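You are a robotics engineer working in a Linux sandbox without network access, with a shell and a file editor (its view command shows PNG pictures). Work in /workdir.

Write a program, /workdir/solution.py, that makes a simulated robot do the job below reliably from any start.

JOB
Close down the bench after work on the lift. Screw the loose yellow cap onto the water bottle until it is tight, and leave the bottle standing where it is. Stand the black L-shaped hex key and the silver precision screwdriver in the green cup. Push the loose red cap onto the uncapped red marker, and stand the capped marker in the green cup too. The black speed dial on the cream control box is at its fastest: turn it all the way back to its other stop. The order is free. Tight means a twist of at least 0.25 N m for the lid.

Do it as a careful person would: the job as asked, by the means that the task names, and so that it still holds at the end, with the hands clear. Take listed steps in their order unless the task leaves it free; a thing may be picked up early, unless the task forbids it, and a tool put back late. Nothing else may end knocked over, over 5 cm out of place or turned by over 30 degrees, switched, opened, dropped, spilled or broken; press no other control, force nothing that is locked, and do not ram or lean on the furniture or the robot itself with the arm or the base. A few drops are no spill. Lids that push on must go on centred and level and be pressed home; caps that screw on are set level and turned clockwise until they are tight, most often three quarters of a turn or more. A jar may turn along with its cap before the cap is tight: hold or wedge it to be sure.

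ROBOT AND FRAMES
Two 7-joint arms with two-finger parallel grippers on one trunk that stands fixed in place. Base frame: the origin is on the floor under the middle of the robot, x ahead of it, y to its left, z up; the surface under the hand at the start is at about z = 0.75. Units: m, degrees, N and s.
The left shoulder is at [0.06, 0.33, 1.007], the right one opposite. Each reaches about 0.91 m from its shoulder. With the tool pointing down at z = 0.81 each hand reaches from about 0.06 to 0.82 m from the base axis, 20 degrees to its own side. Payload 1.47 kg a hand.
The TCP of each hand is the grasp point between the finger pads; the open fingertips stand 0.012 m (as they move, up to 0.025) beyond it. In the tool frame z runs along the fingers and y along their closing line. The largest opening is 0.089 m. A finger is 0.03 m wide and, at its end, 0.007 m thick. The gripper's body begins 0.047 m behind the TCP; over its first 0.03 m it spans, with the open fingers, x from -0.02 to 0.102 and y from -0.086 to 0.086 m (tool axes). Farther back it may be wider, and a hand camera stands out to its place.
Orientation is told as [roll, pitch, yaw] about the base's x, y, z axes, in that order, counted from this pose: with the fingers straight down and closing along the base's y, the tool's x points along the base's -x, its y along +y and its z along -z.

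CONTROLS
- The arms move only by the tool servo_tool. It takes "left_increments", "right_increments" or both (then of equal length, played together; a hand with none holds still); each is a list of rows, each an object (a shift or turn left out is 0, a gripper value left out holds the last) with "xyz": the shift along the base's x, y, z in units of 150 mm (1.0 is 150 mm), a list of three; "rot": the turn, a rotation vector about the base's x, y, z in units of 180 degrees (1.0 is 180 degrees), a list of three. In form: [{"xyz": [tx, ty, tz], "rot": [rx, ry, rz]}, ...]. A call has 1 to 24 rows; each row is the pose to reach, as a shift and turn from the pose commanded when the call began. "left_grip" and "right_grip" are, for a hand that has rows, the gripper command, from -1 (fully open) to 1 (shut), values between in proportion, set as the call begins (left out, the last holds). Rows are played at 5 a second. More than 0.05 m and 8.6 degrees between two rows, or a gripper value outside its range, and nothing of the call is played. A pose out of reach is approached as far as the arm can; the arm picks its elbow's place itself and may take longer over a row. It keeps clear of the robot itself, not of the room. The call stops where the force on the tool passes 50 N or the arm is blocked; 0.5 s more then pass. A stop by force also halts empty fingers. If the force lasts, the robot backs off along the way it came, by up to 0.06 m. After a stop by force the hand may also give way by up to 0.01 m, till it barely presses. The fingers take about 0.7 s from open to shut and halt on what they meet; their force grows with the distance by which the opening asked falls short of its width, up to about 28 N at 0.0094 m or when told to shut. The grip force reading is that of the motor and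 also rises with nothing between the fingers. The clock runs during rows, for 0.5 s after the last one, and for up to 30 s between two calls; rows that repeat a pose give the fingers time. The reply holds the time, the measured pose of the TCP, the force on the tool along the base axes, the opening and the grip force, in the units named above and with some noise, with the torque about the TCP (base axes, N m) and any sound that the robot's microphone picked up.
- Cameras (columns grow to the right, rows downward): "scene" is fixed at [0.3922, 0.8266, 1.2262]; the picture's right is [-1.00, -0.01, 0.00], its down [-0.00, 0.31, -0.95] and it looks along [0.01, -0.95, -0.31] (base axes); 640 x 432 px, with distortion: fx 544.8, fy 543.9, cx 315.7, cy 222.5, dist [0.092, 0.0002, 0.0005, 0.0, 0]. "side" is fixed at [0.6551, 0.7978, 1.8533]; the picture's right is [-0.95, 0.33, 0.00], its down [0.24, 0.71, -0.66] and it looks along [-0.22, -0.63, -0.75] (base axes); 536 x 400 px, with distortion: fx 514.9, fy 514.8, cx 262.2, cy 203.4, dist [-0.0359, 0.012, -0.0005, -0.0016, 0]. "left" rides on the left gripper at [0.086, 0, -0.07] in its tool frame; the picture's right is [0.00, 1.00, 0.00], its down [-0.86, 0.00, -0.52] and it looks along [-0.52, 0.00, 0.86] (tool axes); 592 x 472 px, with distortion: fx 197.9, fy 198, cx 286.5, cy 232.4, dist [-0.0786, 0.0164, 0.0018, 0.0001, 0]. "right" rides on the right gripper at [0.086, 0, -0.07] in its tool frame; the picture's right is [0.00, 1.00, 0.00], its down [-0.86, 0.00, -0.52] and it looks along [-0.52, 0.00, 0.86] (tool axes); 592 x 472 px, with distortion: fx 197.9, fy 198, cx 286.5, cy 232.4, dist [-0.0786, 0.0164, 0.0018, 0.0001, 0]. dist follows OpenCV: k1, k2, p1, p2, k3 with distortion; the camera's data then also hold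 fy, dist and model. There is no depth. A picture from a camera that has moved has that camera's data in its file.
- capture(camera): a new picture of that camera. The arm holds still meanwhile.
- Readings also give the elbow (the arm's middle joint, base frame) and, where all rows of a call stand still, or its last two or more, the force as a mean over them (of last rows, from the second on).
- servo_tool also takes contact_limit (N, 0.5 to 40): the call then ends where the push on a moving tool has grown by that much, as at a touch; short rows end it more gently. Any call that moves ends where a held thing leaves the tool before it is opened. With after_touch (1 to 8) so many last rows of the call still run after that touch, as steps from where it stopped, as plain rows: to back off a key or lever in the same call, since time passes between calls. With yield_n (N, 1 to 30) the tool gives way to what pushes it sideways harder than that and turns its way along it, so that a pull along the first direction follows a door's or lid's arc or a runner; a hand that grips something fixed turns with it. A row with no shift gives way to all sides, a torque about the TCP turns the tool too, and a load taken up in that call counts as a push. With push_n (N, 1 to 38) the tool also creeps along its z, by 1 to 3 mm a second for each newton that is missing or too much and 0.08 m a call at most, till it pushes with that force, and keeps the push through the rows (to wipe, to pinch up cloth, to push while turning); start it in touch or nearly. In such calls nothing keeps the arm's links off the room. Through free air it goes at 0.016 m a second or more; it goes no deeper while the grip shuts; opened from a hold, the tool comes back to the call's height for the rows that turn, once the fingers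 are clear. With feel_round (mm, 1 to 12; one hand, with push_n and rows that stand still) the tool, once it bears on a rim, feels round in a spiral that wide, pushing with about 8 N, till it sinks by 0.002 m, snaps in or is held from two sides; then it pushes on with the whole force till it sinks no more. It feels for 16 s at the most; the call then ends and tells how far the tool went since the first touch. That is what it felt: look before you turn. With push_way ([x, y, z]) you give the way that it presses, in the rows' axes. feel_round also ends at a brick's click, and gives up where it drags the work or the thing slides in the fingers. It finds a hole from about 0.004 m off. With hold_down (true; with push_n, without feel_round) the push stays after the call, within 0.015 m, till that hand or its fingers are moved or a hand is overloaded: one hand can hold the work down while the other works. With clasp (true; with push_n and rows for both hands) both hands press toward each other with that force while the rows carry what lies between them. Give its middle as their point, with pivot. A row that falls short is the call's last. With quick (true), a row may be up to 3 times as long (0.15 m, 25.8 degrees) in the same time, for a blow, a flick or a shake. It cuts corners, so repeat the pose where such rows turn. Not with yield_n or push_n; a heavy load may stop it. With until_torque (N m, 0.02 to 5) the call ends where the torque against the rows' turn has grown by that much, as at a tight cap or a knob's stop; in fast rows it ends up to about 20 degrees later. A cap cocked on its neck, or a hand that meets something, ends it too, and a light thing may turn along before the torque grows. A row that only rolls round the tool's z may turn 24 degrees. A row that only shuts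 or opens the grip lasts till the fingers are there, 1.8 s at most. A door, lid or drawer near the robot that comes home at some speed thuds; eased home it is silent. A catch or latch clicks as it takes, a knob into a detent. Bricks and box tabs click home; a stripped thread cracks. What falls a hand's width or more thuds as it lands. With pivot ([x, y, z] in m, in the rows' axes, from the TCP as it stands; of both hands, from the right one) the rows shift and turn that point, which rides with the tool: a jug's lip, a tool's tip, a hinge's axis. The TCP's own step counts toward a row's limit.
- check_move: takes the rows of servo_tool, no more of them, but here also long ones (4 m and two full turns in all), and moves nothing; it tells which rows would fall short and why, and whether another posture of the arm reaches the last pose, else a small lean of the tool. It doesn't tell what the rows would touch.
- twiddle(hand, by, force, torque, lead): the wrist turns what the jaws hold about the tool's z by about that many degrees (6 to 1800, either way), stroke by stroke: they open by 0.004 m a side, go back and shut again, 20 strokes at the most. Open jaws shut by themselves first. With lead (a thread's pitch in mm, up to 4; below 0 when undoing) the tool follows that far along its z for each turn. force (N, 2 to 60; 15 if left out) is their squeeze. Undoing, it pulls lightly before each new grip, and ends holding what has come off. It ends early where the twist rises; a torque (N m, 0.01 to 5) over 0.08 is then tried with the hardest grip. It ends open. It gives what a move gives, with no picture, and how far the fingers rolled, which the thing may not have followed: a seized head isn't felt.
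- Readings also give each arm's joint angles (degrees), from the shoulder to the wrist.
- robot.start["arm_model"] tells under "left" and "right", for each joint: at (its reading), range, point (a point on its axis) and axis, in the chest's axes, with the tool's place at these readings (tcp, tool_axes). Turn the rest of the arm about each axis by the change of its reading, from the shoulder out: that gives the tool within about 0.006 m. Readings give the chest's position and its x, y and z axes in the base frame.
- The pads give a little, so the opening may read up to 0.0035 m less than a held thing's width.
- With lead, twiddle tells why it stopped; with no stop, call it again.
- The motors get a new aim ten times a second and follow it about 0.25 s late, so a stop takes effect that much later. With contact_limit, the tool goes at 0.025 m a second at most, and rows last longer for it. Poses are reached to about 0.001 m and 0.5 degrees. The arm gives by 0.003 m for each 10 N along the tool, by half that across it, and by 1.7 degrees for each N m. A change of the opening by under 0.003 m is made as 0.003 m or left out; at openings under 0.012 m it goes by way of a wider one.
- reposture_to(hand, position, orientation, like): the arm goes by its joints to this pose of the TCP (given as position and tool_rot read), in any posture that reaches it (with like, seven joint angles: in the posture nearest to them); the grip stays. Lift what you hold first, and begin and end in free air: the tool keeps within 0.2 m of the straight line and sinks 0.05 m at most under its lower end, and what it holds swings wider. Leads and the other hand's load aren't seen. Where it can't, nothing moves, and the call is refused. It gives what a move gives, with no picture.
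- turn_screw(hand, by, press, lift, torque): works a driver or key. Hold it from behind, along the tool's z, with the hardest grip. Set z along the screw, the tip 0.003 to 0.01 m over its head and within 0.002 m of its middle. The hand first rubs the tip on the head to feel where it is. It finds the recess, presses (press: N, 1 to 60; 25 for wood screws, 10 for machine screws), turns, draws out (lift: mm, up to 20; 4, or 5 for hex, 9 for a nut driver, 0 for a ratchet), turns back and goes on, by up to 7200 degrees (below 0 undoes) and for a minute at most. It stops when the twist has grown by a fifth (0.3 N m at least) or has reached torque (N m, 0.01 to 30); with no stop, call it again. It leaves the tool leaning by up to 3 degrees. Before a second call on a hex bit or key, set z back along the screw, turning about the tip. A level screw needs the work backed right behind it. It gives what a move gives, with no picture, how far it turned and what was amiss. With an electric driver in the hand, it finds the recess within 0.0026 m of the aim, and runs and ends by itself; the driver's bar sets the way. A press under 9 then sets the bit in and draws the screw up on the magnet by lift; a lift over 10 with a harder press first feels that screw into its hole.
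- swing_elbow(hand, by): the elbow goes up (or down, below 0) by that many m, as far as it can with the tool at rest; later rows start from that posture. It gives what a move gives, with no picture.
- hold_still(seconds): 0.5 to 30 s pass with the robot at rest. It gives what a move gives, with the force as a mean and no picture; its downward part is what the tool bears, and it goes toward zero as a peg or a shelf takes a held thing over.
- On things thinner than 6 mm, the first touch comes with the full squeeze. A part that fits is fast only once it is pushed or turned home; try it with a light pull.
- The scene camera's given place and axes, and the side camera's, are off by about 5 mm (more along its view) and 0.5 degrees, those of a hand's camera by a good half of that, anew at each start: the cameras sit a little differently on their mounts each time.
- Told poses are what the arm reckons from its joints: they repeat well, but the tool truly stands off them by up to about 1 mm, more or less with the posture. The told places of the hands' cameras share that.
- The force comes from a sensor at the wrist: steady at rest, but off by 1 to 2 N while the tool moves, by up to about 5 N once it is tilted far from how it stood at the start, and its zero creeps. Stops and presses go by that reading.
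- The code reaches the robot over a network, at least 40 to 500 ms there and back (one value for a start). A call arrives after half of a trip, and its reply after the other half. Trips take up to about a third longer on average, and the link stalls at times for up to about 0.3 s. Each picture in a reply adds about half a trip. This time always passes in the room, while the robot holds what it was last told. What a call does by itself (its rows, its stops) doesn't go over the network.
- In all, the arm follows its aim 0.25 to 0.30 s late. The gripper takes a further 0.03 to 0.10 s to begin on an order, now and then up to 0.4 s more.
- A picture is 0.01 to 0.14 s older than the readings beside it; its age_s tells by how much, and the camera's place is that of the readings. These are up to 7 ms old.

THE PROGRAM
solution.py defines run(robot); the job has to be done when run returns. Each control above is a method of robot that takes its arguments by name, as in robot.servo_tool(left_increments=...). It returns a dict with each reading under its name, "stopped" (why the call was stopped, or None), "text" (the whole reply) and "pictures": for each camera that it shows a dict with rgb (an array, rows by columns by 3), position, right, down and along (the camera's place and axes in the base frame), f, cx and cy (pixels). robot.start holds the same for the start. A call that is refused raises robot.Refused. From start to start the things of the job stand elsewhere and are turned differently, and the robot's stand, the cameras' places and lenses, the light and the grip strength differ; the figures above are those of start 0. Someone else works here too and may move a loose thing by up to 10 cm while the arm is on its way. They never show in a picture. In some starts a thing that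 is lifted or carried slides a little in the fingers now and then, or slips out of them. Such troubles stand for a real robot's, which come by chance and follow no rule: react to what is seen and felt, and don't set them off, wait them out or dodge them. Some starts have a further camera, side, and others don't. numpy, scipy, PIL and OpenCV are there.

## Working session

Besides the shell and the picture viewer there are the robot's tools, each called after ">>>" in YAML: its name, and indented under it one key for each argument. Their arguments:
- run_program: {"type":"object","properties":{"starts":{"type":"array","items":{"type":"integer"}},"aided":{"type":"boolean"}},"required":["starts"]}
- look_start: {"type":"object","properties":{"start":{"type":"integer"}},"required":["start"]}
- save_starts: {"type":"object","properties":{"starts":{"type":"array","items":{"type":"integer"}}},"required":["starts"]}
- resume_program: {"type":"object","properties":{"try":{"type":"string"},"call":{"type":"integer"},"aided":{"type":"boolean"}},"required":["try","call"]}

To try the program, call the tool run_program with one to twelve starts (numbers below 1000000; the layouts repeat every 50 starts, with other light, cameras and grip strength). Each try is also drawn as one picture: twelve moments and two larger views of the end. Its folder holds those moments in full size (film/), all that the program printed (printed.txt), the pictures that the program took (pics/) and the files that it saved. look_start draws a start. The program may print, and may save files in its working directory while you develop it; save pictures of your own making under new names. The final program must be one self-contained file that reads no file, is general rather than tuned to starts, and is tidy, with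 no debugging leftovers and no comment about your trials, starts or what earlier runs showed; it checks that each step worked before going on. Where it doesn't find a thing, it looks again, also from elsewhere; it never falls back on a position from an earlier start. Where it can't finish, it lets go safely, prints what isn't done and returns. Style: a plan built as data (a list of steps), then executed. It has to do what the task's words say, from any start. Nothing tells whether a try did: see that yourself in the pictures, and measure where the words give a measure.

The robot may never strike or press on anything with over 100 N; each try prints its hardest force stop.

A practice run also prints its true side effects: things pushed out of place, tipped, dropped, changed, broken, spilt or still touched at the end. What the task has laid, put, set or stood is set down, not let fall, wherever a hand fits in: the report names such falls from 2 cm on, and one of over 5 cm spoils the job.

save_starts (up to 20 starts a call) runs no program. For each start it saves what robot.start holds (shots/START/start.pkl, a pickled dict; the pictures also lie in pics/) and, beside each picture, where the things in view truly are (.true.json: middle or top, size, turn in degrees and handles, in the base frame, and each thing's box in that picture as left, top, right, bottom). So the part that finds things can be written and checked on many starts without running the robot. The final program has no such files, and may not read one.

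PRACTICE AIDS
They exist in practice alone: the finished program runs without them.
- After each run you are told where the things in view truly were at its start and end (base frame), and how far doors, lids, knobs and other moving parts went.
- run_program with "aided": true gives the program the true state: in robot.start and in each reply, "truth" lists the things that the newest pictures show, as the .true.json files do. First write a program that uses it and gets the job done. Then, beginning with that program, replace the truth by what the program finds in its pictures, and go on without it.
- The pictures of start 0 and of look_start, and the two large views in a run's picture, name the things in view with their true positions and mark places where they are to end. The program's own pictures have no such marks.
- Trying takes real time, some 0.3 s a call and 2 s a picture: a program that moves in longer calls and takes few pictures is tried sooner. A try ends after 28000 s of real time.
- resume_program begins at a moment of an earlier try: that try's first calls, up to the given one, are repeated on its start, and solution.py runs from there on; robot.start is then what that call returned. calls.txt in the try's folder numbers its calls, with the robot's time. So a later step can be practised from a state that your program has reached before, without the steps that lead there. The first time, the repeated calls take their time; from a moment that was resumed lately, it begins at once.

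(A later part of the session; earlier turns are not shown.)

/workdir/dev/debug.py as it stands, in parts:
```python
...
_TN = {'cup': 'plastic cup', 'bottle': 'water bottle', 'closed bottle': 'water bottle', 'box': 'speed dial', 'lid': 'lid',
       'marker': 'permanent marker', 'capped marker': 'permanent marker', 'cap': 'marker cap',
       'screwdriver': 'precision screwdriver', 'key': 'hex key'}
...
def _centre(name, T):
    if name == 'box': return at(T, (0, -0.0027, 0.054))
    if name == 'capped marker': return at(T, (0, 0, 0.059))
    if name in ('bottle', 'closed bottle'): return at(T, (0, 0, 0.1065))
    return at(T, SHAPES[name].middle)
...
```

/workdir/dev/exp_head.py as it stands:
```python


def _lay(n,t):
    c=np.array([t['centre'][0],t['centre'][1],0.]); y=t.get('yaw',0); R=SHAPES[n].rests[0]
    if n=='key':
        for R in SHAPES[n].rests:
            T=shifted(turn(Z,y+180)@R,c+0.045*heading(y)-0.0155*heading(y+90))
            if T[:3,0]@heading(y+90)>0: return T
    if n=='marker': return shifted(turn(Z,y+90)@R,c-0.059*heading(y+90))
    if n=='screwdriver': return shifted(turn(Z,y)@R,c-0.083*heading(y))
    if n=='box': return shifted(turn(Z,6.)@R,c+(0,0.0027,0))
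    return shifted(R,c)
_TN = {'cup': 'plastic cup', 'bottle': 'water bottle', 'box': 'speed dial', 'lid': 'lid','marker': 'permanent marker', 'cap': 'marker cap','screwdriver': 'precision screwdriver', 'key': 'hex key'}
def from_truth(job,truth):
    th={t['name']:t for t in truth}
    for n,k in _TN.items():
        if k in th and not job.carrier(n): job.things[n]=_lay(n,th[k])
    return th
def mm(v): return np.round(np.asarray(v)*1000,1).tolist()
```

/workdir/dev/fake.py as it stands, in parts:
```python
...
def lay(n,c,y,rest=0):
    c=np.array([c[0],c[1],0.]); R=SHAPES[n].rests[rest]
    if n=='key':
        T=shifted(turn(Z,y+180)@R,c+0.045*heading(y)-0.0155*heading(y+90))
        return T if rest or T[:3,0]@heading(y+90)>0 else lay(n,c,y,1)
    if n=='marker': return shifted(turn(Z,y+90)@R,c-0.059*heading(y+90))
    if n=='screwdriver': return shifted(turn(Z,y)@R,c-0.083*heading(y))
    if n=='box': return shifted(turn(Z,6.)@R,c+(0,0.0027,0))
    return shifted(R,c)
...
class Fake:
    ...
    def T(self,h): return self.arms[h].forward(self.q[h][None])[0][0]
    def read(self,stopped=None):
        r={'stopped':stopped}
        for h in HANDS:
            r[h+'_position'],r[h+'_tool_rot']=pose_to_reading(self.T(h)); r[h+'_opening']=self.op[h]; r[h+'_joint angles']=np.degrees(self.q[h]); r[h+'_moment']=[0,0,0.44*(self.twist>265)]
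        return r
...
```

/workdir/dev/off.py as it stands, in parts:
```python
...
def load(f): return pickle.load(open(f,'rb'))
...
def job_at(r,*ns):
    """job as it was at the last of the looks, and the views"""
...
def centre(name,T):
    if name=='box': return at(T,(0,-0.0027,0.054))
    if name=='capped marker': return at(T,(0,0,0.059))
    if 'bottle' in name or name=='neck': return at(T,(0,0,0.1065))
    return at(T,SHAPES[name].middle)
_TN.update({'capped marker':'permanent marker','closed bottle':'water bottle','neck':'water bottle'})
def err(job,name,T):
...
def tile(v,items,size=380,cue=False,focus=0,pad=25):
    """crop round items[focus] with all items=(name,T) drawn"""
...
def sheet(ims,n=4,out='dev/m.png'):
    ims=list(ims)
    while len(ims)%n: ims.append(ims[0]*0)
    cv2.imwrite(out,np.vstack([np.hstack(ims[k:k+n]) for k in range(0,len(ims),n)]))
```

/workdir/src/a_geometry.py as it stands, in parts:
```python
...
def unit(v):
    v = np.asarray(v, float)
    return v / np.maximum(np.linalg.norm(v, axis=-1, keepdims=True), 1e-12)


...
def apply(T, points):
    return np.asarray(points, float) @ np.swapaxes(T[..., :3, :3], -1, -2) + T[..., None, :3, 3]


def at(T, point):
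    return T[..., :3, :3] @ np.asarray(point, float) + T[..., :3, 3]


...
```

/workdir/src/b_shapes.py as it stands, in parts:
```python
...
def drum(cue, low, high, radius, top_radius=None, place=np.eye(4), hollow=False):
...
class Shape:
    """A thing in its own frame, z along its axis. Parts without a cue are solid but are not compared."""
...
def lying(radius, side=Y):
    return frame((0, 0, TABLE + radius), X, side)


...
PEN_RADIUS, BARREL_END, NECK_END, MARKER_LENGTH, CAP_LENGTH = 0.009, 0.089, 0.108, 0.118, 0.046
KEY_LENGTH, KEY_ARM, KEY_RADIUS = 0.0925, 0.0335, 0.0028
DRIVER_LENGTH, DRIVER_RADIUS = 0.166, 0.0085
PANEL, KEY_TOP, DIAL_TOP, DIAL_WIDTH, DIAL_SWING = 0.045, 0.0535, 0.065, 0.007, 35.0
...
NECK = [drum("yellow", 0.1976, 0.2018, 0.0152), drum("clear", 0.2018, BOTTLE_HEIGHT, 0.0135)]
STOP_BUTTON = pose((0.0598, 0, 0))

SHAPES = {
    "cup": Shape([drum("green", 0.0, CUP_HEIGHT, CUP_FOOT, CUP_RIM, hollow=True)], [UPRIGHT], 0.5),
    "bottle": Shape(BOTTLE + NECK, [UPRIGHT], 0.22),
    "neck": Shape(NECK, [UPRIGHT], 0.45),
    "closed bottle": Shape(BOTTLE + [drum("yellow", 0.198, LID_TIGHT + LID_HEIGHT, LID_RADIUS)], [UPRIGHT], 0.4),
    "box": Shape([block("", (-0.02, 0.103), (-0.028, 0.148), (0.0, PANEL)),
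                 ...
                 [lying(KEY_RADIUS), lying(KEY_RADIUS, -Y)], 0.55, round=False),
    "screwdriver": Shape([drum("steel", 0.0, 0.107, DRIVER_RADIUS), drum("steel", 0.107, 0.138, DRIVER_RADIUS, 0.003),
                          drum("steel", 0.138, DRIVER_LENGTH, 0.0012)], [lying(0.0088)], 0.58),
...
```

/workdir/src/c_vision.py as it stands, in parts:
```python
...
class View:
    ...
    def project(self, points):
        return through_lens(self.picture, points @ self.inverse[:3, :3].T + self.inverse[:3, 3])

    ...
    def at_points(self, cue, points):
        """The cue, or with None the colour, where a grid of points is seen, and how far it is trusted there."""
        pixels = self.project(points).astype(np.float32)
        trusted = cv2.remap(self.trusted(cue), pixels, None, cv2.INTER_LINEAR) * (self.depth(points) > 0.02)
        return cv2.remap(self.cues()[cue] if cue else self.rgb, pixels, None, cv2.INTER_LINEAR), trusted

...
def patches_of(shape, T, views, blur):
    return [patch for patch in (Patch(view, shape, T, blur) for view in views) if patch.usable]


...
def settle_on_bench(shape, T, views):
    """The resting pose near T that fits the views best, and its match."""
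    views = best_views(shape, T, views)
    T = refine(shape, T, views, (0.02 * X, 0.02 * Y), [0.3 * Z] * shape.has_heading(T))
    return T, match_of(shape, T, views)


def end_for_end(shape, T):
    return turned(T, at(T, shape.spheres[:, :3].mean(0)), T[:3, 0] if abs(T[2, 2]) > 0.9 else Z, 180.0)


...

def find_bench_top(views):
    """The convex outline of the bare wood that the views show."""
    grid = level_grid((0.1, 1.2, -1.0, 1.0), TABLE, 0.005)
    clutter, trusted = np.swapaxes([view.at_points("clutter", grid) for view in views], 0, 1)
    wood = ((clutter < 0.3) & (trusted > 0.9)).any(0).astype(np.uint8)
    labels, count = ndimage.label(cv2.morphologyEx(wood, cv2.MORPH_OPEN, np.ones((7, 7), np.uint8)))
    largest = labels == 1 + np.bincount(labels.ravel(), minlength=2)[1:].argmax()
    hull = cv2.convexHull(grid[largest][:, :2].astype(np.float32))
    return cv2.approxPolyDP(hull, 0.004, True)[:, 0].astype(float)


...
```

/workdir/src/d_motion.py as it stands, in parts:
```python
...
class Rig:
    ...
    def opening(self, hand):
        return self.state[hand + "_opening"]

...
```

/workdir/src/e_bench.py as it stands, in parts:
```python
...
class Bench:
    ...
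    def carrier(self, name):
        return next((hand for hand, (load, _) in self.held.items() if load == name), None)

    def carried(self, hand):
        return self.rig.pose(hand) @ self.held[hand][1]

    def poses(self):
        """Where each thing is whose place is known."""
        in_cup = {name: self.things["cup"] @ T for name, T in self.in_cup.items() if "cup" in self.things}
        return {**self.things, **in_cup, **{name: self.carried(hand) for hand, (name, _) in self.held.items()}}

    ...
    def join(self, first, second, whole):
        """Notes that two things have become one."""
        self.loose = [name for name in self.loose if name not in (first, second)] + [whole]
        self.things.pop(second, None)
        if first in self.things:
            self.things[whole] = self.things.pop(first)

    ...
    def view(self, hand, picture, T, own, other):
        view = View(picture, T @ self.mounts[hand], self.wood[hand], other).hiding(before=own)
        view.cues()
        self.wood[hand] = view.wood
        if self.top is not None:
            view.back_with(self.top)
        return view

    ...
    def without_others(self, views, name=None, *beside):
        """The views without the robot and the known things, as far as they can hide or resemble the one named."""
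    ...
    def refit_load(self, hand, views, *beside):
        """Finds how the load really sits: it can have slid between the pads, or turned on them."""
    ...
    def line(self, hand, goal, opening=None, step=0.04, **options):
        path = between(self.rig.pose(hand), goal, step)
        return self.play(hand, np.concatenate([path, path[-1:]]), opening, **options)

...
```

View /workdir/dev/m.png

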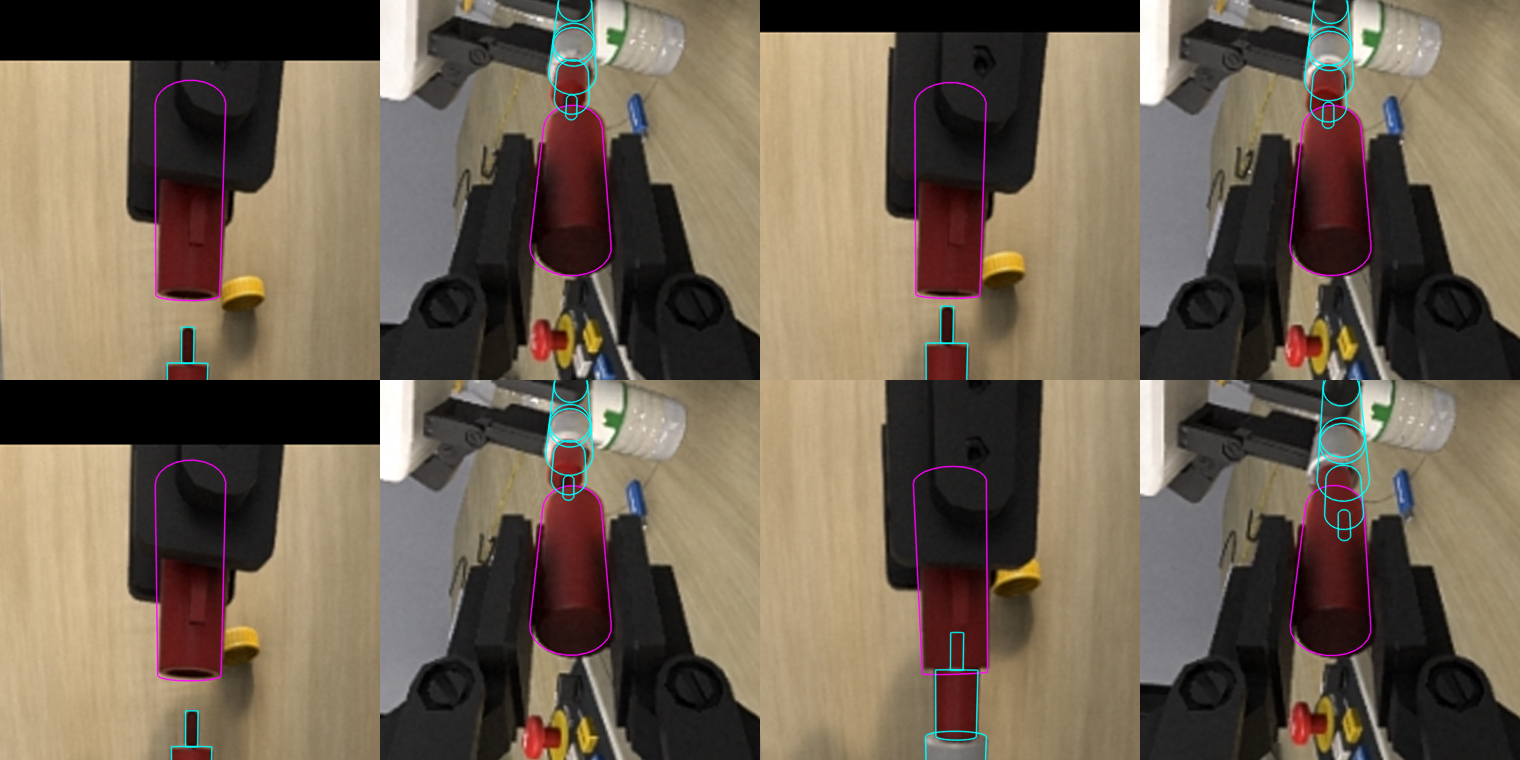

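```bash
cd /workdir; python - <<'E'
p='src/c_vision.py'; s=open(p).read()
a=s.index('def find_bench_top(views):')
s=s[:a]+'''def seen_aside(view, T, stretch, radius, aside):
    """How far toward aside the view shows a red stretch of a round thing from its axis; None if it is not plain."""
    across, shifts = np.arange(-0.018, 0.018, 0.0002), np.arange(-0.005, 0.005, 0.00005)
    grid = apply(T, np.linspace(*stretch, 8)[:, None] * Z)[:, None] + across[:, None] * aside
    slope = ndimage.gaussian_filter1d(view.at_points("red", grid)[0].mean(0), 4.0, order=1)
    rise, fall = np.interp(shifts - radius, across, slope), -np.interp(shifts + radius, across, slope)
    best = (rise + fall).argmax()
    return shifts[best] if min(rise[best], fall[best]) > 0.02 else None


'''+s[a:]
open(p,'w').write(s)
E
cat > dev/t1.py <<'E'
exec(open('dev/off.py').read())
for d in ('runs/017_start0','runs/017_start1'):
  rundir=lambda r:d
  for l in open(d+'/log.txt'):
    if 'cap in marker' not in l: continue
    n=int(l.split()[0]); job,vs=job_at(0,n-1,n); mh,ch=job.carrier('marker'),job.carrier('cap')
    for h in (mh,ch): job.refit_load(h,vs)
    M,C=job.carried(mh),job.carried(ch); rel=np.linalg.inv(M)@C; A=[];b=[];o=[]
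    for v in vs:
        aside=unit(np.cross(M[:3,2],at(M,NECK_END*Z)-v.camera[:3,3]))
        s1=seen_aside(v,M,(0.096,0.106),0.006,aside); s2=seen_aside(v,C,(0.002,0.008),0.009,aside); o+=[s1,s2]
        if None not in (s1,s2): A.append(aside); b.append(s2-s1)
    e=np.linalg.lstsq(np.array(A).reshape(-1,3),b,rcond=None)[0]
    print(n,mm(rel[:3,3]),[None if x is None else round(x*1e3,2) for x in o],'->',mm(rel[:3,3]+M[:3,:3].T@e),np.round(rel[:3,2],3), 'op',mm(job.rig.opening(ch)))
E
python dev/t1.py; grep -v "found \|clutter" runs/017_start1/log.txt | cut -c1-200 | awk '/cap_marker/{f=1} f' | grep -v "load " | head -80
```

```text
167 [-2.8, 2.5, 148.5] [np.float64(-0.0), np.float64(-0.2), np.float64(-0.6), np.float64(-0.0)] -> [-3.0, 1.8, 148.5] [0.042 0.061 0.997] op 19.9
170 [0.1, -0.6, 126.7] [np.float64(-0.0), np.float64(-0.4), np.float64(-1.2), np.float64(0.8)] -> [-0.4, -2.7, 126.7] [-0.006 -0.005  1.   ] op 19.9
175 [0.6, 3.1, 107.3] [np.float64(-0.0), np.float64(-0.4), None, np.float64(0.2)] -> [0.2, 3.1, 107.3] [0.037 0.022 0.999] op 19.9
178 [0.9, -5.4, 141.1] [np.float64(-0.0), np.float64(-0.0), np.float64(-1.4), np.float64(0.6)] -> [0.8, -7.4, 141.1] [ 0.04  -0.015  0.999] op 19.9
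181 [0.5, -0.3, 128.3] [np.float64(-0.2), np.float64(-0.2), np.float64(-1.0), np.float64(0.4)] -> [0.5, -1.7, 128.3] [-0.015 -0.007  1.   ] op 19.9
184 [-0.2, -1.2, 121.2] [np.float64(-0.0), np.float64(-0.4), np.float64(-1.4), np.float64(0.4)] -> [-0.6, -3.1, 121.2] [-0.005 -0.     1.   ] op 19.9
189 [1.5, 1.7, 108.2] [np.float64(-0.0), np.float64(-0.4), None, np.float64(0.4)] -> [1.1, 1.7, 108.2] [0.055 0.031 0.998] op 19.9
192 [0.7, -1.2, 152.5] [np.float64(-0.0), np.float64(-0.0), np.float64(-1.4), np.float64(0.4)] -> [0.7, -3.0, 152.5] [0.077 0.02  0.997] op 19.9
195 [0.8, -1.1, 127.7] [np.float64(-0.0), np.float64(-0.4), np.float64(-1.2), np.float64(0.6)] -> [0.3, -3.0, 127.7] [0.    0.002 1.   ] op 19.9
200 [-2.1, -1.6, 85.7] [None, np.float64(1.4), None, np.float64(1.0)] -> [-2.1, -1.6, 85.7] [ 0.094 -0.001  0.996] op 19.9
378 [-0.6, 1.4, 144.2] [np.float64(-0.2), np.float64(-0.8), np.float64(1.0), np.float64(0.2)] -> [-1.2, 0.7, 144.2] [-0.016  0.008  1.   ] op 18.4
381 [-0.4, -2.4, 126.5] [np.float64(-0.4), np.float64(-0.4), np.float64(2.4), np.float64(-0.0)] -> [-0.4, -4.8, 126.5] [0.017 0.005 1.   ] op 18.4
386 [-0.4, 5.1, 107.8] [np.float64(-0.2), np.float64(0.4), None, np.float64(0.6)] -> [0.2, 5.1, 107.8] [ 0.067 -0.033  0.997] op 18.0
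389 [1.4, 0.5, 151.1] [np.float64(-0.2), np.float64(-1.0), np.float64(2.4), np.float64(-0.0)] -> [0.6, -1.9, 151.1] [ 0.009 -0.065  0.998] op 18.0
392 [-0.0, -2.0, 126.6] [np.float64(-0.4), np.float64(-0.6), np.float64(2.2), np.float64(0.2)] -> [-0.2, -4.0, 126.6] [ 0.052 -0.008  0.999] op 18.0
397 [-1.0, 2.8, 108.1] [np.float64(-0.2), np.float64(0.6), np.float64(4.95), np.float64(0.2)] -> [-0.1, -2.2, 108.1] [ 0.059 -0.03   0.998] op 18.0
400 [0.8, -2.1, 151.7] [np.float64(-0.2), np.float64(-1.0), np.float64(2.2), np.float64(-0.0)] -> [-0.0, -4.3, 151.7] [-0.03  -0.046  0.998] op 18.0
403 [0.1, -1.3, 126.5] [np.float64(-0.2), np.float64(-0.6), np.float64(2.2), np.float64(-0.2)] -> [-0.3, -3.7, 126.5] [ 0.033 -0.004  0.999] op 18.0
406 [-0.7, -2.3, 121.2] [np.float64(-0.4), np.float64(-0.4), np.float64(2.2), np.float64(-0.8)] -> [-0.8, -5.3, 121.2] [ 0.025 -0.005  1.   ] op 18.0
411 [-1.1, 0.7, 107.5] [np.float64(-0.8), np.float64(-0.0), None, np.float64(-0.6)] -> [-0.3, 0.7, 107.5] [0.038 0.023 0.999] op 18.0
417 [-2.8, -2.3, 148.5] [np.float64(-0.4), np.float64(-0.6), np.float64(-2.0), np.float64(-0.2)] -> [-3.1, -4.2, 148.5] [0.107 0.013 0.994] op 18.0
420 [0.2, -1.4, 127.0] [np.float64(-0.4), np.float64(-0.6), np.float64(-2.0), np.float64(-0.0)] -> [-0.0, -3.5, 127.0] [-0.012 -0.008  1.   ] op 18.0
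425 [0.8, -0.3, 106.8] [np.float64(-0.4), np.float64(-0.4), None, np.float64(-0.0)] -> [0.8, -0.3, 106.8] [0.043 0.019 0.999] op 18.0
428 [0.2, -1.1, 151.1] [np.float64(-0.4), np.float64(-0.6), np.float64(-1.6), np.float64(0.2)] -> [-0.0, -3.0, 151.1] [0.071 0.014 0.997] op 18.0
431 [0.3, -0.4, 126.8] [np.float64(-0.6), np.float64(-0.6), np.float64(-1.8), np.float64(0.4)] -> [0.2, -2.6, 126.8] [-0.03  -0.009  0.999] op 18.0
434 [-0.4, -2.6, 122.0] [np.float64(-0.6), np.float64(-0.6), np.float64(-1.8), np.float64(0.2)] -> [-0.4, -4.7, 122.0] [0.003 0.015 1.   ] op 18.0
439 [-1.3, 0.5, 85.9] [None, np.float64(0.4), None, np.float64(0.2)] -> [-1.3, 0.5, 85.9] [0.109 0.009 0.994] op 18.0
351   988 cap_marker
351   988  take marker
353   996   close_in right marker
354   996    refit marker at [499.0, -1.0, 759.0] err [0.2, -0.8, 0.0] dyaw -0.2
357  1001    refit marker at [495.0, -1.0, 759.0] err [-3.5, -0.9, 0.0] dyaw -0.3
360  1008     . r 1 rows {'right_grip': 1.0} -> [477.9, -0.4, 779.4] op 17.7 F [-0.3, 0.1, -0.3] M [0.0, -0.04, 0.01] None  []
361  1010  take cap
364  1022   close_in left cap
365  1022    refit cap at [420.0, 160.0, 773.0] err [0.3, -0.9, 0.0] tilt 0/0
368  1027    refit cap at [420.0, 159.0, 773.0] err [-0.1, -1.7, 0.0] tilt 0/0
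371  1033     . l 1 rows {'left_grip': 1.0} -> [419.3, 159.3, 798.5] op 18.4 F [0.4, -0.6, 0.1] M [0.09, 0.06, 0.0] None  []
378  1052  cap in marker frame [-1.0, 6.8, 144.1] [-0.028, 0.038, 0.999]
379  1055  aim moved 6.8
381  1055  cap in marker frame [-0.6, 0.0, 128.1] [0.022, -0.005, 1.0]
382  1058  aim moved 0.6
382  1058  push_cap right left
383  1060     . l 15 rows {'contact_limit': 3.0} -> [533.1, 316.3, 913.7] op 18.4 F [-0.1, -1.0, 0.5] M [0.06, 0.07, 0.18] stopped in row 5 (left hand): the force   []
384  1067     . l 1 rows {'push_n': 22.0, 'push_way': [0.57, -0.8, -0.2], 'feel_round': 4.0} -> [557.3, 288.8, 905.3] op 18.0 F [-0.3, -0.7, 0.6] M [0.0, 0.03, 0.13] stopped in row 1 (left hand): it s
386  1067   cap in marker frame [0.0, 5.0, 108.1] [0.077, -0.053, 0.996]
389  1070  cap in marker frame [1.2, 2.0, 152.4] [-0.007, -0.068, 0.998]
390  1074  aim moved 2.3
392  1074  cap in marker frame [-0.4, 0.5, 127.5] [0.053, -0.014, 0.999]
393  1077  aim moved 0.6
393  1077  push_cap right left
394  1079     . l 15 rows {'contact_limit': 3.0} -> [555.1, 297.1, 908.7] op 18.0 F [-0.4, -1.0, 0.6] M [0.06, 0.06, 0.17] stopped in row 5 (left hand): the force   []
395  1086     . l 1 rows {'push_n': 22.0, 'push_way': [0.55, -0.81, -0.19], 'feel_round': 4.0} -> [579.6, 271.8, 899.9] op 18.0 F [-0.7, -0.9, 0.1] M [0.04, 0.04, 0.13] stopped in row 1 (left hand): i
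397  1086   cap in marker frame [-0.5, 1.3, 107.6] [0.062, -0.051, 0.997]
400  1090  cap in marker frame [0.7, -0.1, 153.2] [-0.037, -0.046, 0.998]
401  1093  aim moved 0.7
403  1093  cap in marker frame [-0.3, 1.2, 128.2] [0.03, -0.009, 1.0]
404  1096  aim moved 1.2
406  1096  cap in marker frame [-0.8, -0.6, 122.7] [0.017, -0.012, 1.0]
407  1099  aim moved 1.0
407  1099  push_cap right left
408  1101     . l 15 rows {'contact_limit': 3.0} -> [575.9, 277.7, 903.0] op 18.0 F [-0.4, -0.8, 0.3] M [0.05, 0.05, 0.13] stopped in row 5 (left hand): the force   []
409  1107     . l 1 rows {'push_n': 22.0, 'push_way': [0.53, -0.83, -0.19], 'feel_round': 4.0} -> [597.2, 253.1, 895.5] op 18.0 F [-0.1, -0.6, 0.2] M [0.07, 0.06, 0.12] stopped in row 1 (left hand): i
411  1107   cap in marker frame [-0.9, 2.4, 108.6] [0.065, 0.014, 0.998]
412  1111  TROUBLE the cap does not go home
412  1111 recover
412  1111 cap_marker
417  1126  cap in marker frame [-2.8, -0.8, 150.0] [0.102, 0.014, 0.995]
418  1129  aim moved 2.9
420  1129  cap in marker frame [0.4, 0.2, 128.5] [-0.016, -0.011, 1.0]
421  1132  aim moved 0.4
421  1132  push_cap right left
422  1134     . l 15 rows {'contact_limit': 3.0} -> [483.9, 110.0, 917.9] op 18.0 F [0.5, -0.5, 0.3] M [-0.04, 0.0, -0.02] stopped in row 8 (left hand): the force   []
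423  1139     . l 1 rows {'push_n': 22.0, 'push_way': [-0.08, -0.99, -0.11], 'feel_round': 4.0} -> [486.9, 97.5, 911.9] op 18.0 F [0.3, -0.3, 0.1] M [0.01, 0.01, 0.0] stopped in row 1 (left hand): it 
425  1139   cap in marker frame [1.1, 0.8, 107.4] [0.039, 0.005, 0.999]
428  1143  cap in marker frame [0.0, 0.4, 152.6] [0.084, 0.015, 0.996]
429  1146  aim moved 0.4
431  1146  cap in marker frame [0.5, 1.0, 128.0] [-0.038, -0.018, 0.999]
432  1148  aim moved 1.1
434  1148  cap in marker frame [-0.3, -1.3, 123.2] [-0.012, 0.003, 1.0]
435  1151  aim moved 1.3
435  1151  push_cap right left
436  1154     . l 15 rows {'contact_limit': 3.0} -> [488.8, 96.3, 911.5] op 18.0 F [0.2, -0.7, 0.1] M [0.0, 0.01, -0.03] stopped in row 9 (left hand): the force   []
437  1172     . l 1 rows {'push_n': 22.0, 'push_way': [-0.09, -0.99, -0.1], 'feel_round': 4.0} -> [490.6, 64.7, 908.3] op 18.0 F [1.4, -1.0, -0.6] M [0.03, 0.03, -0.01] stopped in row 1 (left hand): i
439  1172   cap in marker frame [-1.6, -0.6, 84.6] [0.098, 0.012, 0.995]
439  1172  keep_capped_marker right left
441  1178 stand_in_cup capped marker
441  1178  aim_over_cup left
446  1198   refit cup at [568.0, -153.0, 800.0] err [1.3, -1.1, 0.0] tilt 0/0
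449  1209    . l 14 rows {'contact_limit': 2.0} -> [563.0, -147.4, 885.9] op 18.0 F [-0.2, -0.9, 1.0] M [0.11, -0.03, 0.0] stopped in row 13 (left hand): the force  []
452  1213  check_in_cup capped marker left
454  1218   refit cup at [566.0, -153.0, 800.0] err [-0.6, -0.5, 0.0] tilt 0/0
454  1218   in cup capped marker None (true [0.569, -0.162, 0.813])
454  1218   survey
462  1239      . repost r None [-1.0, 0.0, 1.0, -0.0, 0.0, 0.0, 0.0]
480  1285 stand_in_cup screwdriver
480  1285  take screwdriver
482  1301   close_in right screwdriver
483  1301    refit screwdriver at [375.0, -414.0, 759.0] err [1.3, 0.6, -0.2] dyaw -0.1
486  1306    refit screwdriver at [375.0, -419.0, 759.0] err [1.4, -4.1, -0.2] dyaw 0.2
489  1312     . r 1 rows {'right_grip': 1.0} -> [389.3, -466.6, 781.6] op 18.0 F [1.5, -0.5, 0.4] M [0.05, 0.17, 0.08] None  []
490  1314  aim_over_cup right
495  1330   refit cup at [567.0, -152.0, 800.0] err [0.2, -0.4, 0.0] tilt 0/0
497  1334    . r 24 rows {'contact_limit': 3.0} -> [575.6, -174.0, 1027.1] op 18.0 F [3.2, -0.6, 0.1] M [-0.02, 0.22, 0.32] stopped in row 6 (right hand): the force  []
498  1336  aim_over_cup right
503  1350   refit cup at [567.0, -152.0, 800.0] err [-0.1, -0.3, 0.0] tilt 0/0
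505  1355    . r 24 rows {'contact_limit': 3.0} -> [586.5, -177.4, 1023.1] op 18.0 F [4.1, -0.7, -0.3] M [0.01, 0.25, 0.36] stopped in row 7 (right hand): the force  []
```

```bash
cd /workdir; cat > dev/t1.py <<'E'
exec(open('dev/off.py').read())
ims=[]
for d,ns in (('runs/017_start0',(199,200)),('runs/017_start1',(438,439)),('runs/017_start0',(206,)),('runs/017_start0',(215,)),('runs/017_start1',(454,)),('runs/017_start0',(117,))):
    rundir=lambda r:d
    job,vs=job_at(0,*ns); t=job.truth
    print({k:t[k] for k in ('permanent marker','marker cap','hex key') if k in t} if len(ims)<1 else '')
    print(np.linalg.norm(np.subtract(t['permanent marker']['centre'],t['marker cap']['centre'])))
    P=job.poses()
    for v in vs:
        if len(ns)==2: ims.append(tile(v,[('cap',P['cap']),('marker',P['marker'])],380,pad=65)) 
        else: ims.append(tile(v,[('cup',P['cup'])]+[(n,T) for n,T in P.items() if n in('key','capped marker')],380,pad=45))
sheet(ims)
E
python dev/t1.py
```

```text
{'permanent marker': {'name': 'permanent marker', 'centre': [0.492, 0.156, 0.903], 'size': [0.018, 0.018, 0.118], 'yaw': 78.0, 'tilt': 79, 'foot_top_z': [0.882, 0.924]}, 'marker cap': {'name': 'marker cap', 'centre': [0.496, 0.208, 0.914], 'size': [0.02, 0.018, 0.046], 'yaw': 141.0, 'tilt': 79, 'foot_top_z': [0.898, 0.931]}, 'hex key': {'name': 'hex key', 'centre': [0.433, -0.006, 0.801], 'size': [0.095, 0.036, 0.005], 'yaw': 1.0, 'tilt': 74, 'foot_top_z': [0.753, 0.85], 'handles': [[0.438, -0.013, 0.786]]}}
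0.053301031884945706

0.052583267300539624

0.05349766350038107

0.05300943312279434

0.05300943312279434

0.1798832955001659
```

View /workdir/dev/m.png

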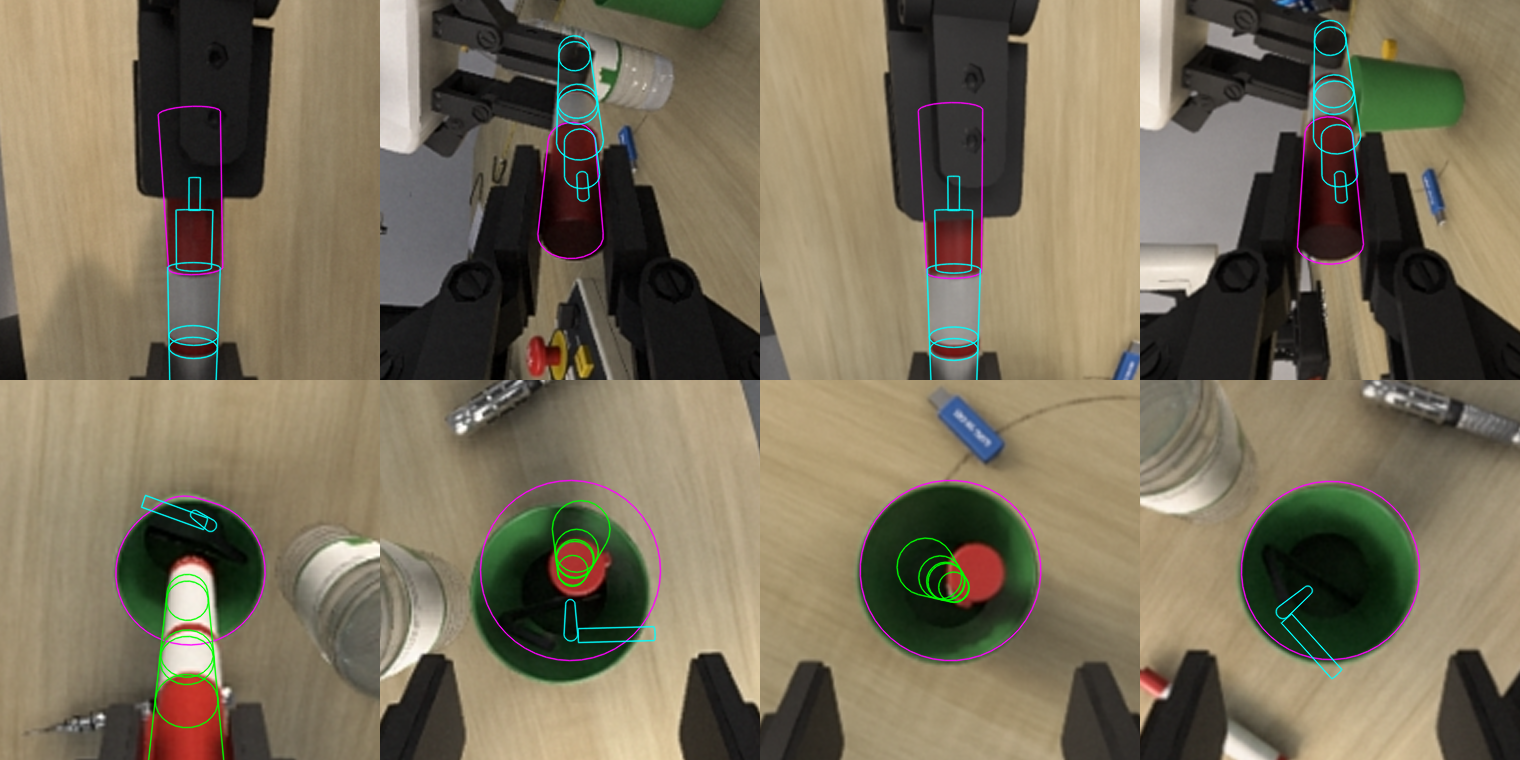

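```bash
cd /workdir; cat > dev/t1.py <<'E'
exec(open('dev/off.py').read())
ims=[]
for d,n in (('runs/017_start0',217),('runs/017_start1',483),('runs/017_start1',486),('runs/017_start0',117)):
    rundir=lambda r:d
    job,vs=job_at(0,n); t=job.truth['precision screwdriver']; T=_lay('screwdriver',t); print(t)
    v=vs[0]; a=T[:3,2]; aside=unit(np.cross(a,T[:3,3]-v.camera[:3,3]))
    z=np.arange(-0.01,0.18,0.000125); s=np.arange(-0.014,0.014,0.000125)
    g=T[:3,3]+z[None,:,None]*a+s[:,None,None]*aside
    im=cv2.remap(v.rgb,v.project(g).astype(np.float32),None,cv2.INTER_CUBIC).clip(0,255).astype(np.uint8)[...,::-1].copy()
    for k in range(0,180,10): cv2.line(im,((k+10)*8,0),((k+10)*8,14 if k%50 else 30),(255,0,255),1)
    for k in (-8,-4,4,8): cv2.line(im,(0,112+k*8),(30,112+k*8),(255,0,255),1)
    ims.append(im)
cv2.imwrite('dev/m.png',np.vstack(ims))
E
python dev/t1.py
```

```text
{'name': 'precision screwdriver', 'centre': [0.409, -0.152, 0.759], 'size': [0.166, 0.018, 0.018], 'yaw': -161.0, 'tilt': 1, 'foot_top_z': [0.748, 0.769]}
{'name': 'precision screwdriver', 'centre': [0.374, -0.415, 0.759], 'size': [0.166, 0.018, 0.018], 'yaw': 106.0, 'tilt': 1, 'foot_top_z': [0.748, 0.769]}
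{'name': 'precision screwdriver', 'centre': [0.374, -0.415, 0.759], 'size': [0.166, 0.018, 0.018], 'yaw': 106.0, 'tilt': 1, 'foot_top_z': [0.748, 0.769]}
{'name': 'precision screwdriver', 'centre': [0.409, -0.152, 0.759], 'size': [0.166, 0.018, 0.018], 'yaw': -161.0, 'tilt': 1, 'foot_top_z': [0.748, 0.769]}
```

View /workdir/dev/m.png

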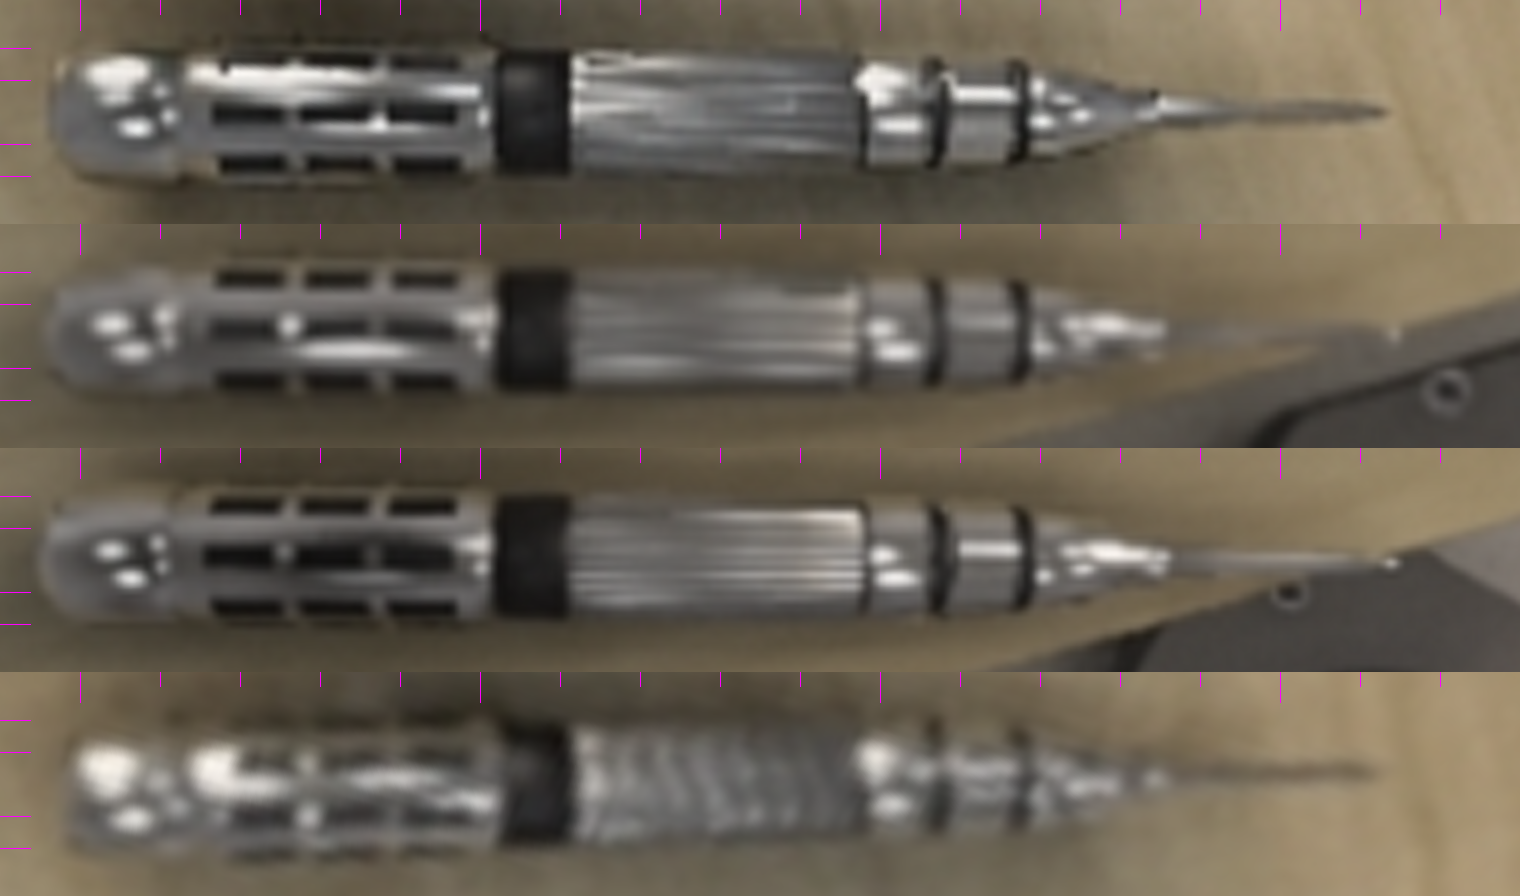

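```bash
cd /workdir; python - <<'E'
p='src/b_shapes.py'; s=open(p).read()
a=s.index('    "screwdriver": Shape(')
s=s[:a]+'''    "screwdriver": Shape(DRIVER, [lying(0.0085)], 0.58),
}
'''
s=s.replace('STOP_BUTTON = pose','''DRIVER = [drum("steel", 0.0, 0.005, 0.0045, 0.008), drum("steel", 0.005, 0.0555, DRIVER_RADIUS),
          drum("steel", 0.0555, 0.0645, 0.0077), drum("steel", 0.0645, 0.1215, 0.0075, 0.0062),
          drum("steel", 0.1215, 0.1385, 0.0055, 0.0022), drum("steel", 0.1385, DRIVER_LENGTH, 0.0011)]
STOP_BUTTON = pose''').replace('DRIVER_LENGTH, DRIVER_RADIUS = 0.166, 0.0085','DRIVER_LENGTH, DRIVER_RADIUS = 0.166, 0.0083')
open(p,'w').write(s)
E
sed -i "s/c-0.083\*heading(y))/c-0.0865*heading(y))/" dev/exp_head.py dev/fake.py
sed -i "s/^    if name == 'capped marker': return at(T, (0, 0, 0.059))/&\n    if name == 'screwdriver': return at(T, (0, 0, 0.0865))/" dev/debug.py
sed -i "s/^    if name=='capped marker': return at(T,(0,0,0.059))/&\n    if name=='screwdriver': return at(T,(0,0,0.0865))/" dev/off.py
cat > dev/t1.py <<'E'
exec(open('dev/off.py').read())
sh=SHAPES['screwdriver']
def line_contrast(view,T,low,high):
    aside=unit(np.cross(T[:3,2],T[:3,3]-view.camera[:3,3]))
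    grid=apply(T,np.linspace(low,high,12)[:,None]*Z)[:,None]+np.arange(-0.007,0.0071,0.001)[:,None]*aside
    c,seen=view.at_points(None,grid); c=np.log(c+10)
    ridge=np.linalg.norm(c[:,4:-4]-(c[:,:-8]+c[:,8:])/2,axis=-1)
    return np.median(ridge,0).max()*(seen.min()>0.5)
for d in sorted(glob.glob('runs/01[4-7]_*')):
    rundir=lambda r:d; out=[]
    fs=sorted(int(f[-7:-4]) for f in glob.glob(d+'/s*.pkl'))
    for n in [n for n in fs if n<12 or n in(217,483,486)]:
        job,vs=job_at(0,n); t=job.truth.get('precision screwdriver')
        if not t or t['centre'][2]>0.77: continue
        from_truth(job,job.truth.values()); T=job.things['screwdriver']; vs=job.without_others(vs,'screwdriver')
        P=patches_of(sh,T,vs,0.9)
        if not P or P[0].share<0.7: continue
        A,a=settle_on_bench(sh,T,vs); B,b=settle_on_bench(sh,end_for_end(sh,T),vs)
        out.append('%d(%.2f) %.2f/%.2f L%.2f/%.2f'%(n,np.linalg.norm(vs[0].camera[:3,3]-T[:3,3]),a,b,line_contrast(vs[0],A,.138,.162),line_contrast(vs[0],B,.138,.162)))
    print(d[5:],' | '.join(out))
E
python dev/t1.py
```

```text
014_start1 
014_start2 
014_start3 
014_start4 
015_start10 
015_start11 
015_start12 
015_start5 
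015_start6 
015_start7 
015_start8 
015_start9 
016_start0 
017_start0 6(0.45) 0.69/0.71 L0.14/0.02 | 10(0.39) 0.74/0.71 L0.41/0.03 | 217(0.20) 0.84/0.74 L0.43/0.04
017_start1 6(0.38) 0.78/0.54 L0.22/0.45 | 8(0.80) 0.47/0.44 L0.00/0.33 | 10(0.54) 0.45/0.44 L0.02/0.46 | 483(0.21) 0.88/0.66 L0.15/0.19 | 486(0.17) 0.88/0.67 L0.50/0.35
```

```bash
cd /workdir; ls runs/014_start1 | head -30; cat >> dev/off.py <<'E'
def truth_of(i):
    th={}
    for f in glob.glob(f'shots/{i}/pics/*.true.json'):
        for t in json.load(open(f))['things']: th[t['name']]=t
    return th
def looks_of(d): return sorted(int(f[-7:-4]) for f in glob.glob(d+'/s*.pkl'))
E
python - <<'E'
s=open('/workdir/dev/t1.py').read()
s=s.replace("job,vs=job_at(0,n); t=","job,vs=job_at(0,n); job.truth=truth_of(int(d.split('start')[1])); t=")
open('/workdir/dev/t1.py','w').write(s)
E
python dev/t1.py
```

```text
calls.txt
film
film.png
pics
printed.txt
solution.py
014_start1 
014_start2 
014_start3 
014_start4 
015_start10 
015_start11 
015_start12 
015_start5 
015_start6 
015_start7 
015_start8 
015_start9 
016_start0 
017_start0 0(0.60) 0.76/0.71 L0.46/0.00 | 6(0.45) 0.69/0.71 L0.14/0.02 | 10(0.39) 0.74/0.71 L0.41/0.03 | 217(0.20) 0.84/0.74 L0.43/0.04
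017_start1 0(0.74) 0.84/0.71 L0.18/0.07 | 6(0.38) 0.78/0.54 L0.22/0.45 | 8(0.80) 0.47/0.44 L0.00/0.33 | 10(0.54) 0.45/0.44 L0.02/0.46 | 483(0.21) 0.88/0.66 L0.15/0.19 | 486(0.17) 0.88/0.67 L0.50/0.35
```

```bash
cd /workdir; grep -v "found \|clutter" runs/017_start1/log.txt | cut -c1-180 | awk '/stand_in_cup key/{f=1} /cap_marker/{f=0} f' | head -60; grep "found key" runs/017_start1/log.txt; sed -n '/^27[0-9]\|^26[0-9]/p' runs/017_start1/calls.txt | cut -c1-200 | head -20
```

```text
232   581 stand_in_cup key
232   581  take key
232   581   take key
234   594    close_in left key
235   594     refit key at [450.0, 377.0, 753.0] err [-0.4, -0.1, 0.8] dyaw -0.1
238   599     refit key at [449.0, 376.0, 753.0] err [-1.0, -0.6, 0.8] dyaw -0.2
242   608      . l 8 rows {'push_n': 5.0, 'push_way': [-0.0, -0.0, -1.0]} -> [449.7, 361.9, 775.3] op 13.3 F [-1.0, -0.1, 5.7] M [0.04, 0.3, 0.01] None  []
243   609      . l 1 rows {'left_grip': 1.0} -> [450.6, 361.2, 775.0] op 6.1 F [0.8, -1.0, 4.2] M [0.03, 0.22, 0.0] None  []
244   611   set_down left
245   614      . l 12 rows {} -> [507.9, 336.8, 832.9] op 0.0 F [1.2, -0.4, -0.5] M [0.06, 0.18, 0.01] stopped in row 5 (left hand): the held t  []
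246   618    TROUBLE the key slipped from the fingers
246   618   TROUBLE the key slipped from the fingers
246   618  TROUBLE the key slipped from the fingers
246   618 recover
248   620 stand_in_cup key
248   620  survey
252   629  take key
255   650   close_in right key
256   650    refit key at [331.0, -119.0, 753.0] err [-104.6, -571.0, 0.8] dyaw -51.9
261   673     . repost l None [1.0, -0.0, -1.0, 0.0, -0.0, -0.0, 0.0]
262   676   close_in left key
263   676    refit key at [330.0, -121.0, 753.0] err [-105.7, -572.6, 0.8] dyaw -52.0
266   681    refit key at [329.0, -210.0, 753.0] err [-107.4, -662.0, 0.8] dyaw -52.5
271   704   close_in right key
272   704    refit key at [331.0, -84.0, 753.0] err [-104.5, -535.8, 0.8] dyaw 127.1
277   734   close_in left key
278   734    refit key at [330.0, -85.0, 753.0] err [-106.1, -537.0, 0.8] dyaw 126.9
281   740    refit key at [330.0, -206.0, 753.0] err [-106.5, -658.1, 0.8] dyaw -52.6
286   763   close_in right key
287   763    refit key at [332.0, -83.0, 753.0] err [-104.1, -535.5, 0.8] dyaw -51.7
292   786   close_in left key
293   786    refit key at [330.0, -83.0, 753.0] err [-106.5, -535.5, 0.8] dyaw -51.9
296   792    refit key at [329.0, -143.0, 753.0] err [-106.8, -595.4, 0.8] dyaw -51.5
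298   804   close_in left key
299   804    refit key at [328.0, -146.0, 753.0] err [-108.1, -598.5, 0.8] dyaw -50.5
302   809    refit key at [328.0, -217.0, 753.0] err [-107.6, -668.7, 0.8] dyaw -52.0
303   812 recover
305   815 stand_in_cup key
305   815  take key
309   836   close_in right key
310   836    refit key at [330.0, -99.0, 753.0] err [-105.6, -550.9, 0.8] dyaw 127.8
315   864   close_in left key
316   864    refit key at [329.0, -101.0, 753.0] err [-106.8, -553.3, 0.8] dyaw 127.4
319   869    refit key at [329.0, -190.0, 753.0] err [-107.1, -642.4, 0.8] dyaw 127.9
324   892   close_in right key
325   892    refit key at [331.0, -97.0, 753.0] err [-105.1, -549.1, 0.8] dyaw 127.3
330   919   close_in left key
331   919    refit key at [331.0, -5.0, 753.0] err [-105.4, -457.0, 0.8] dyaw 127.5
333   934   close_in left key
334   934    refit key at [330.0, -130.0, 753.0] err [-105.7, -582.1, 0.8] dyaw -51.5
336   945   close_in left key
337   945    refit key at [328.0, -186.0, 753.0] err [-108.0, -637.8, 0.8] dyaw -51.8
342   968   close_in right key
343   968    refit key at [361.0, -247.0, 753.0] err [-75.4, -698.5, 0.8] dyaw -51.2
344   971 recover
346   973 stand_in_cup key
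346   973  take key
347   983   close_in right key
348   983    refit key at [331.0, -149.0, 753.0] err [-104.6, -601.1, 0.8] dyaw 127.3
349   985   take key
 10    30   found key at [450.0, 376.0, 753.0] err [0.1, -0.8, 0.8] dyaw -0.0
252   629    found key at [329.0, -208.0, 753.0] err [-107.1, -659.6, 0.8] dyaw 130.6
480  1285     found key at [331.0, -149.0, 753.0] err [-104.6, -601.1, 0.8] dyaw 127.3
638  1755    found key at [329.0, -199.0, 753.0] err [-107.3, -651.4, 0.8] dyaw -50.5
657  1823      found key at [330.0, -270.0, 753.0] err [-105.9, -721.5, 0.8] dyaw 128.9
697  1934      found key at [327.0, -145.0, 753.0] err [-108.7, -597.5, 0.8] dyaw -52.9
729  2033      found key at [331.0, -281.0, 753.0] err [-105.3, -733.3, 0.8] dyaw 127.9
260 669.4 s servo_tool
261 672.9 s reposture_to
262 675.6 s servo_tool
263 676.0 s capture
264 677.8 s servo_tool
265 680.9 s servo_tool
266 681.2 s capture
267 683.6 s servo_tool
268 695.6 s servo_tool
269 697.1 s servo_tool
270 702.9 s servo_tool
271 704.4 s servo_tool
272 704.8 s capture
273 707.3 s servo_tool
274 723.9 s servo_tool
275 725.4 s servo_tool
276 732.0 s servo_tool
277 734.3 s servo_tool
278 734.6 s capture
279 736.6 s servo_tool
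```

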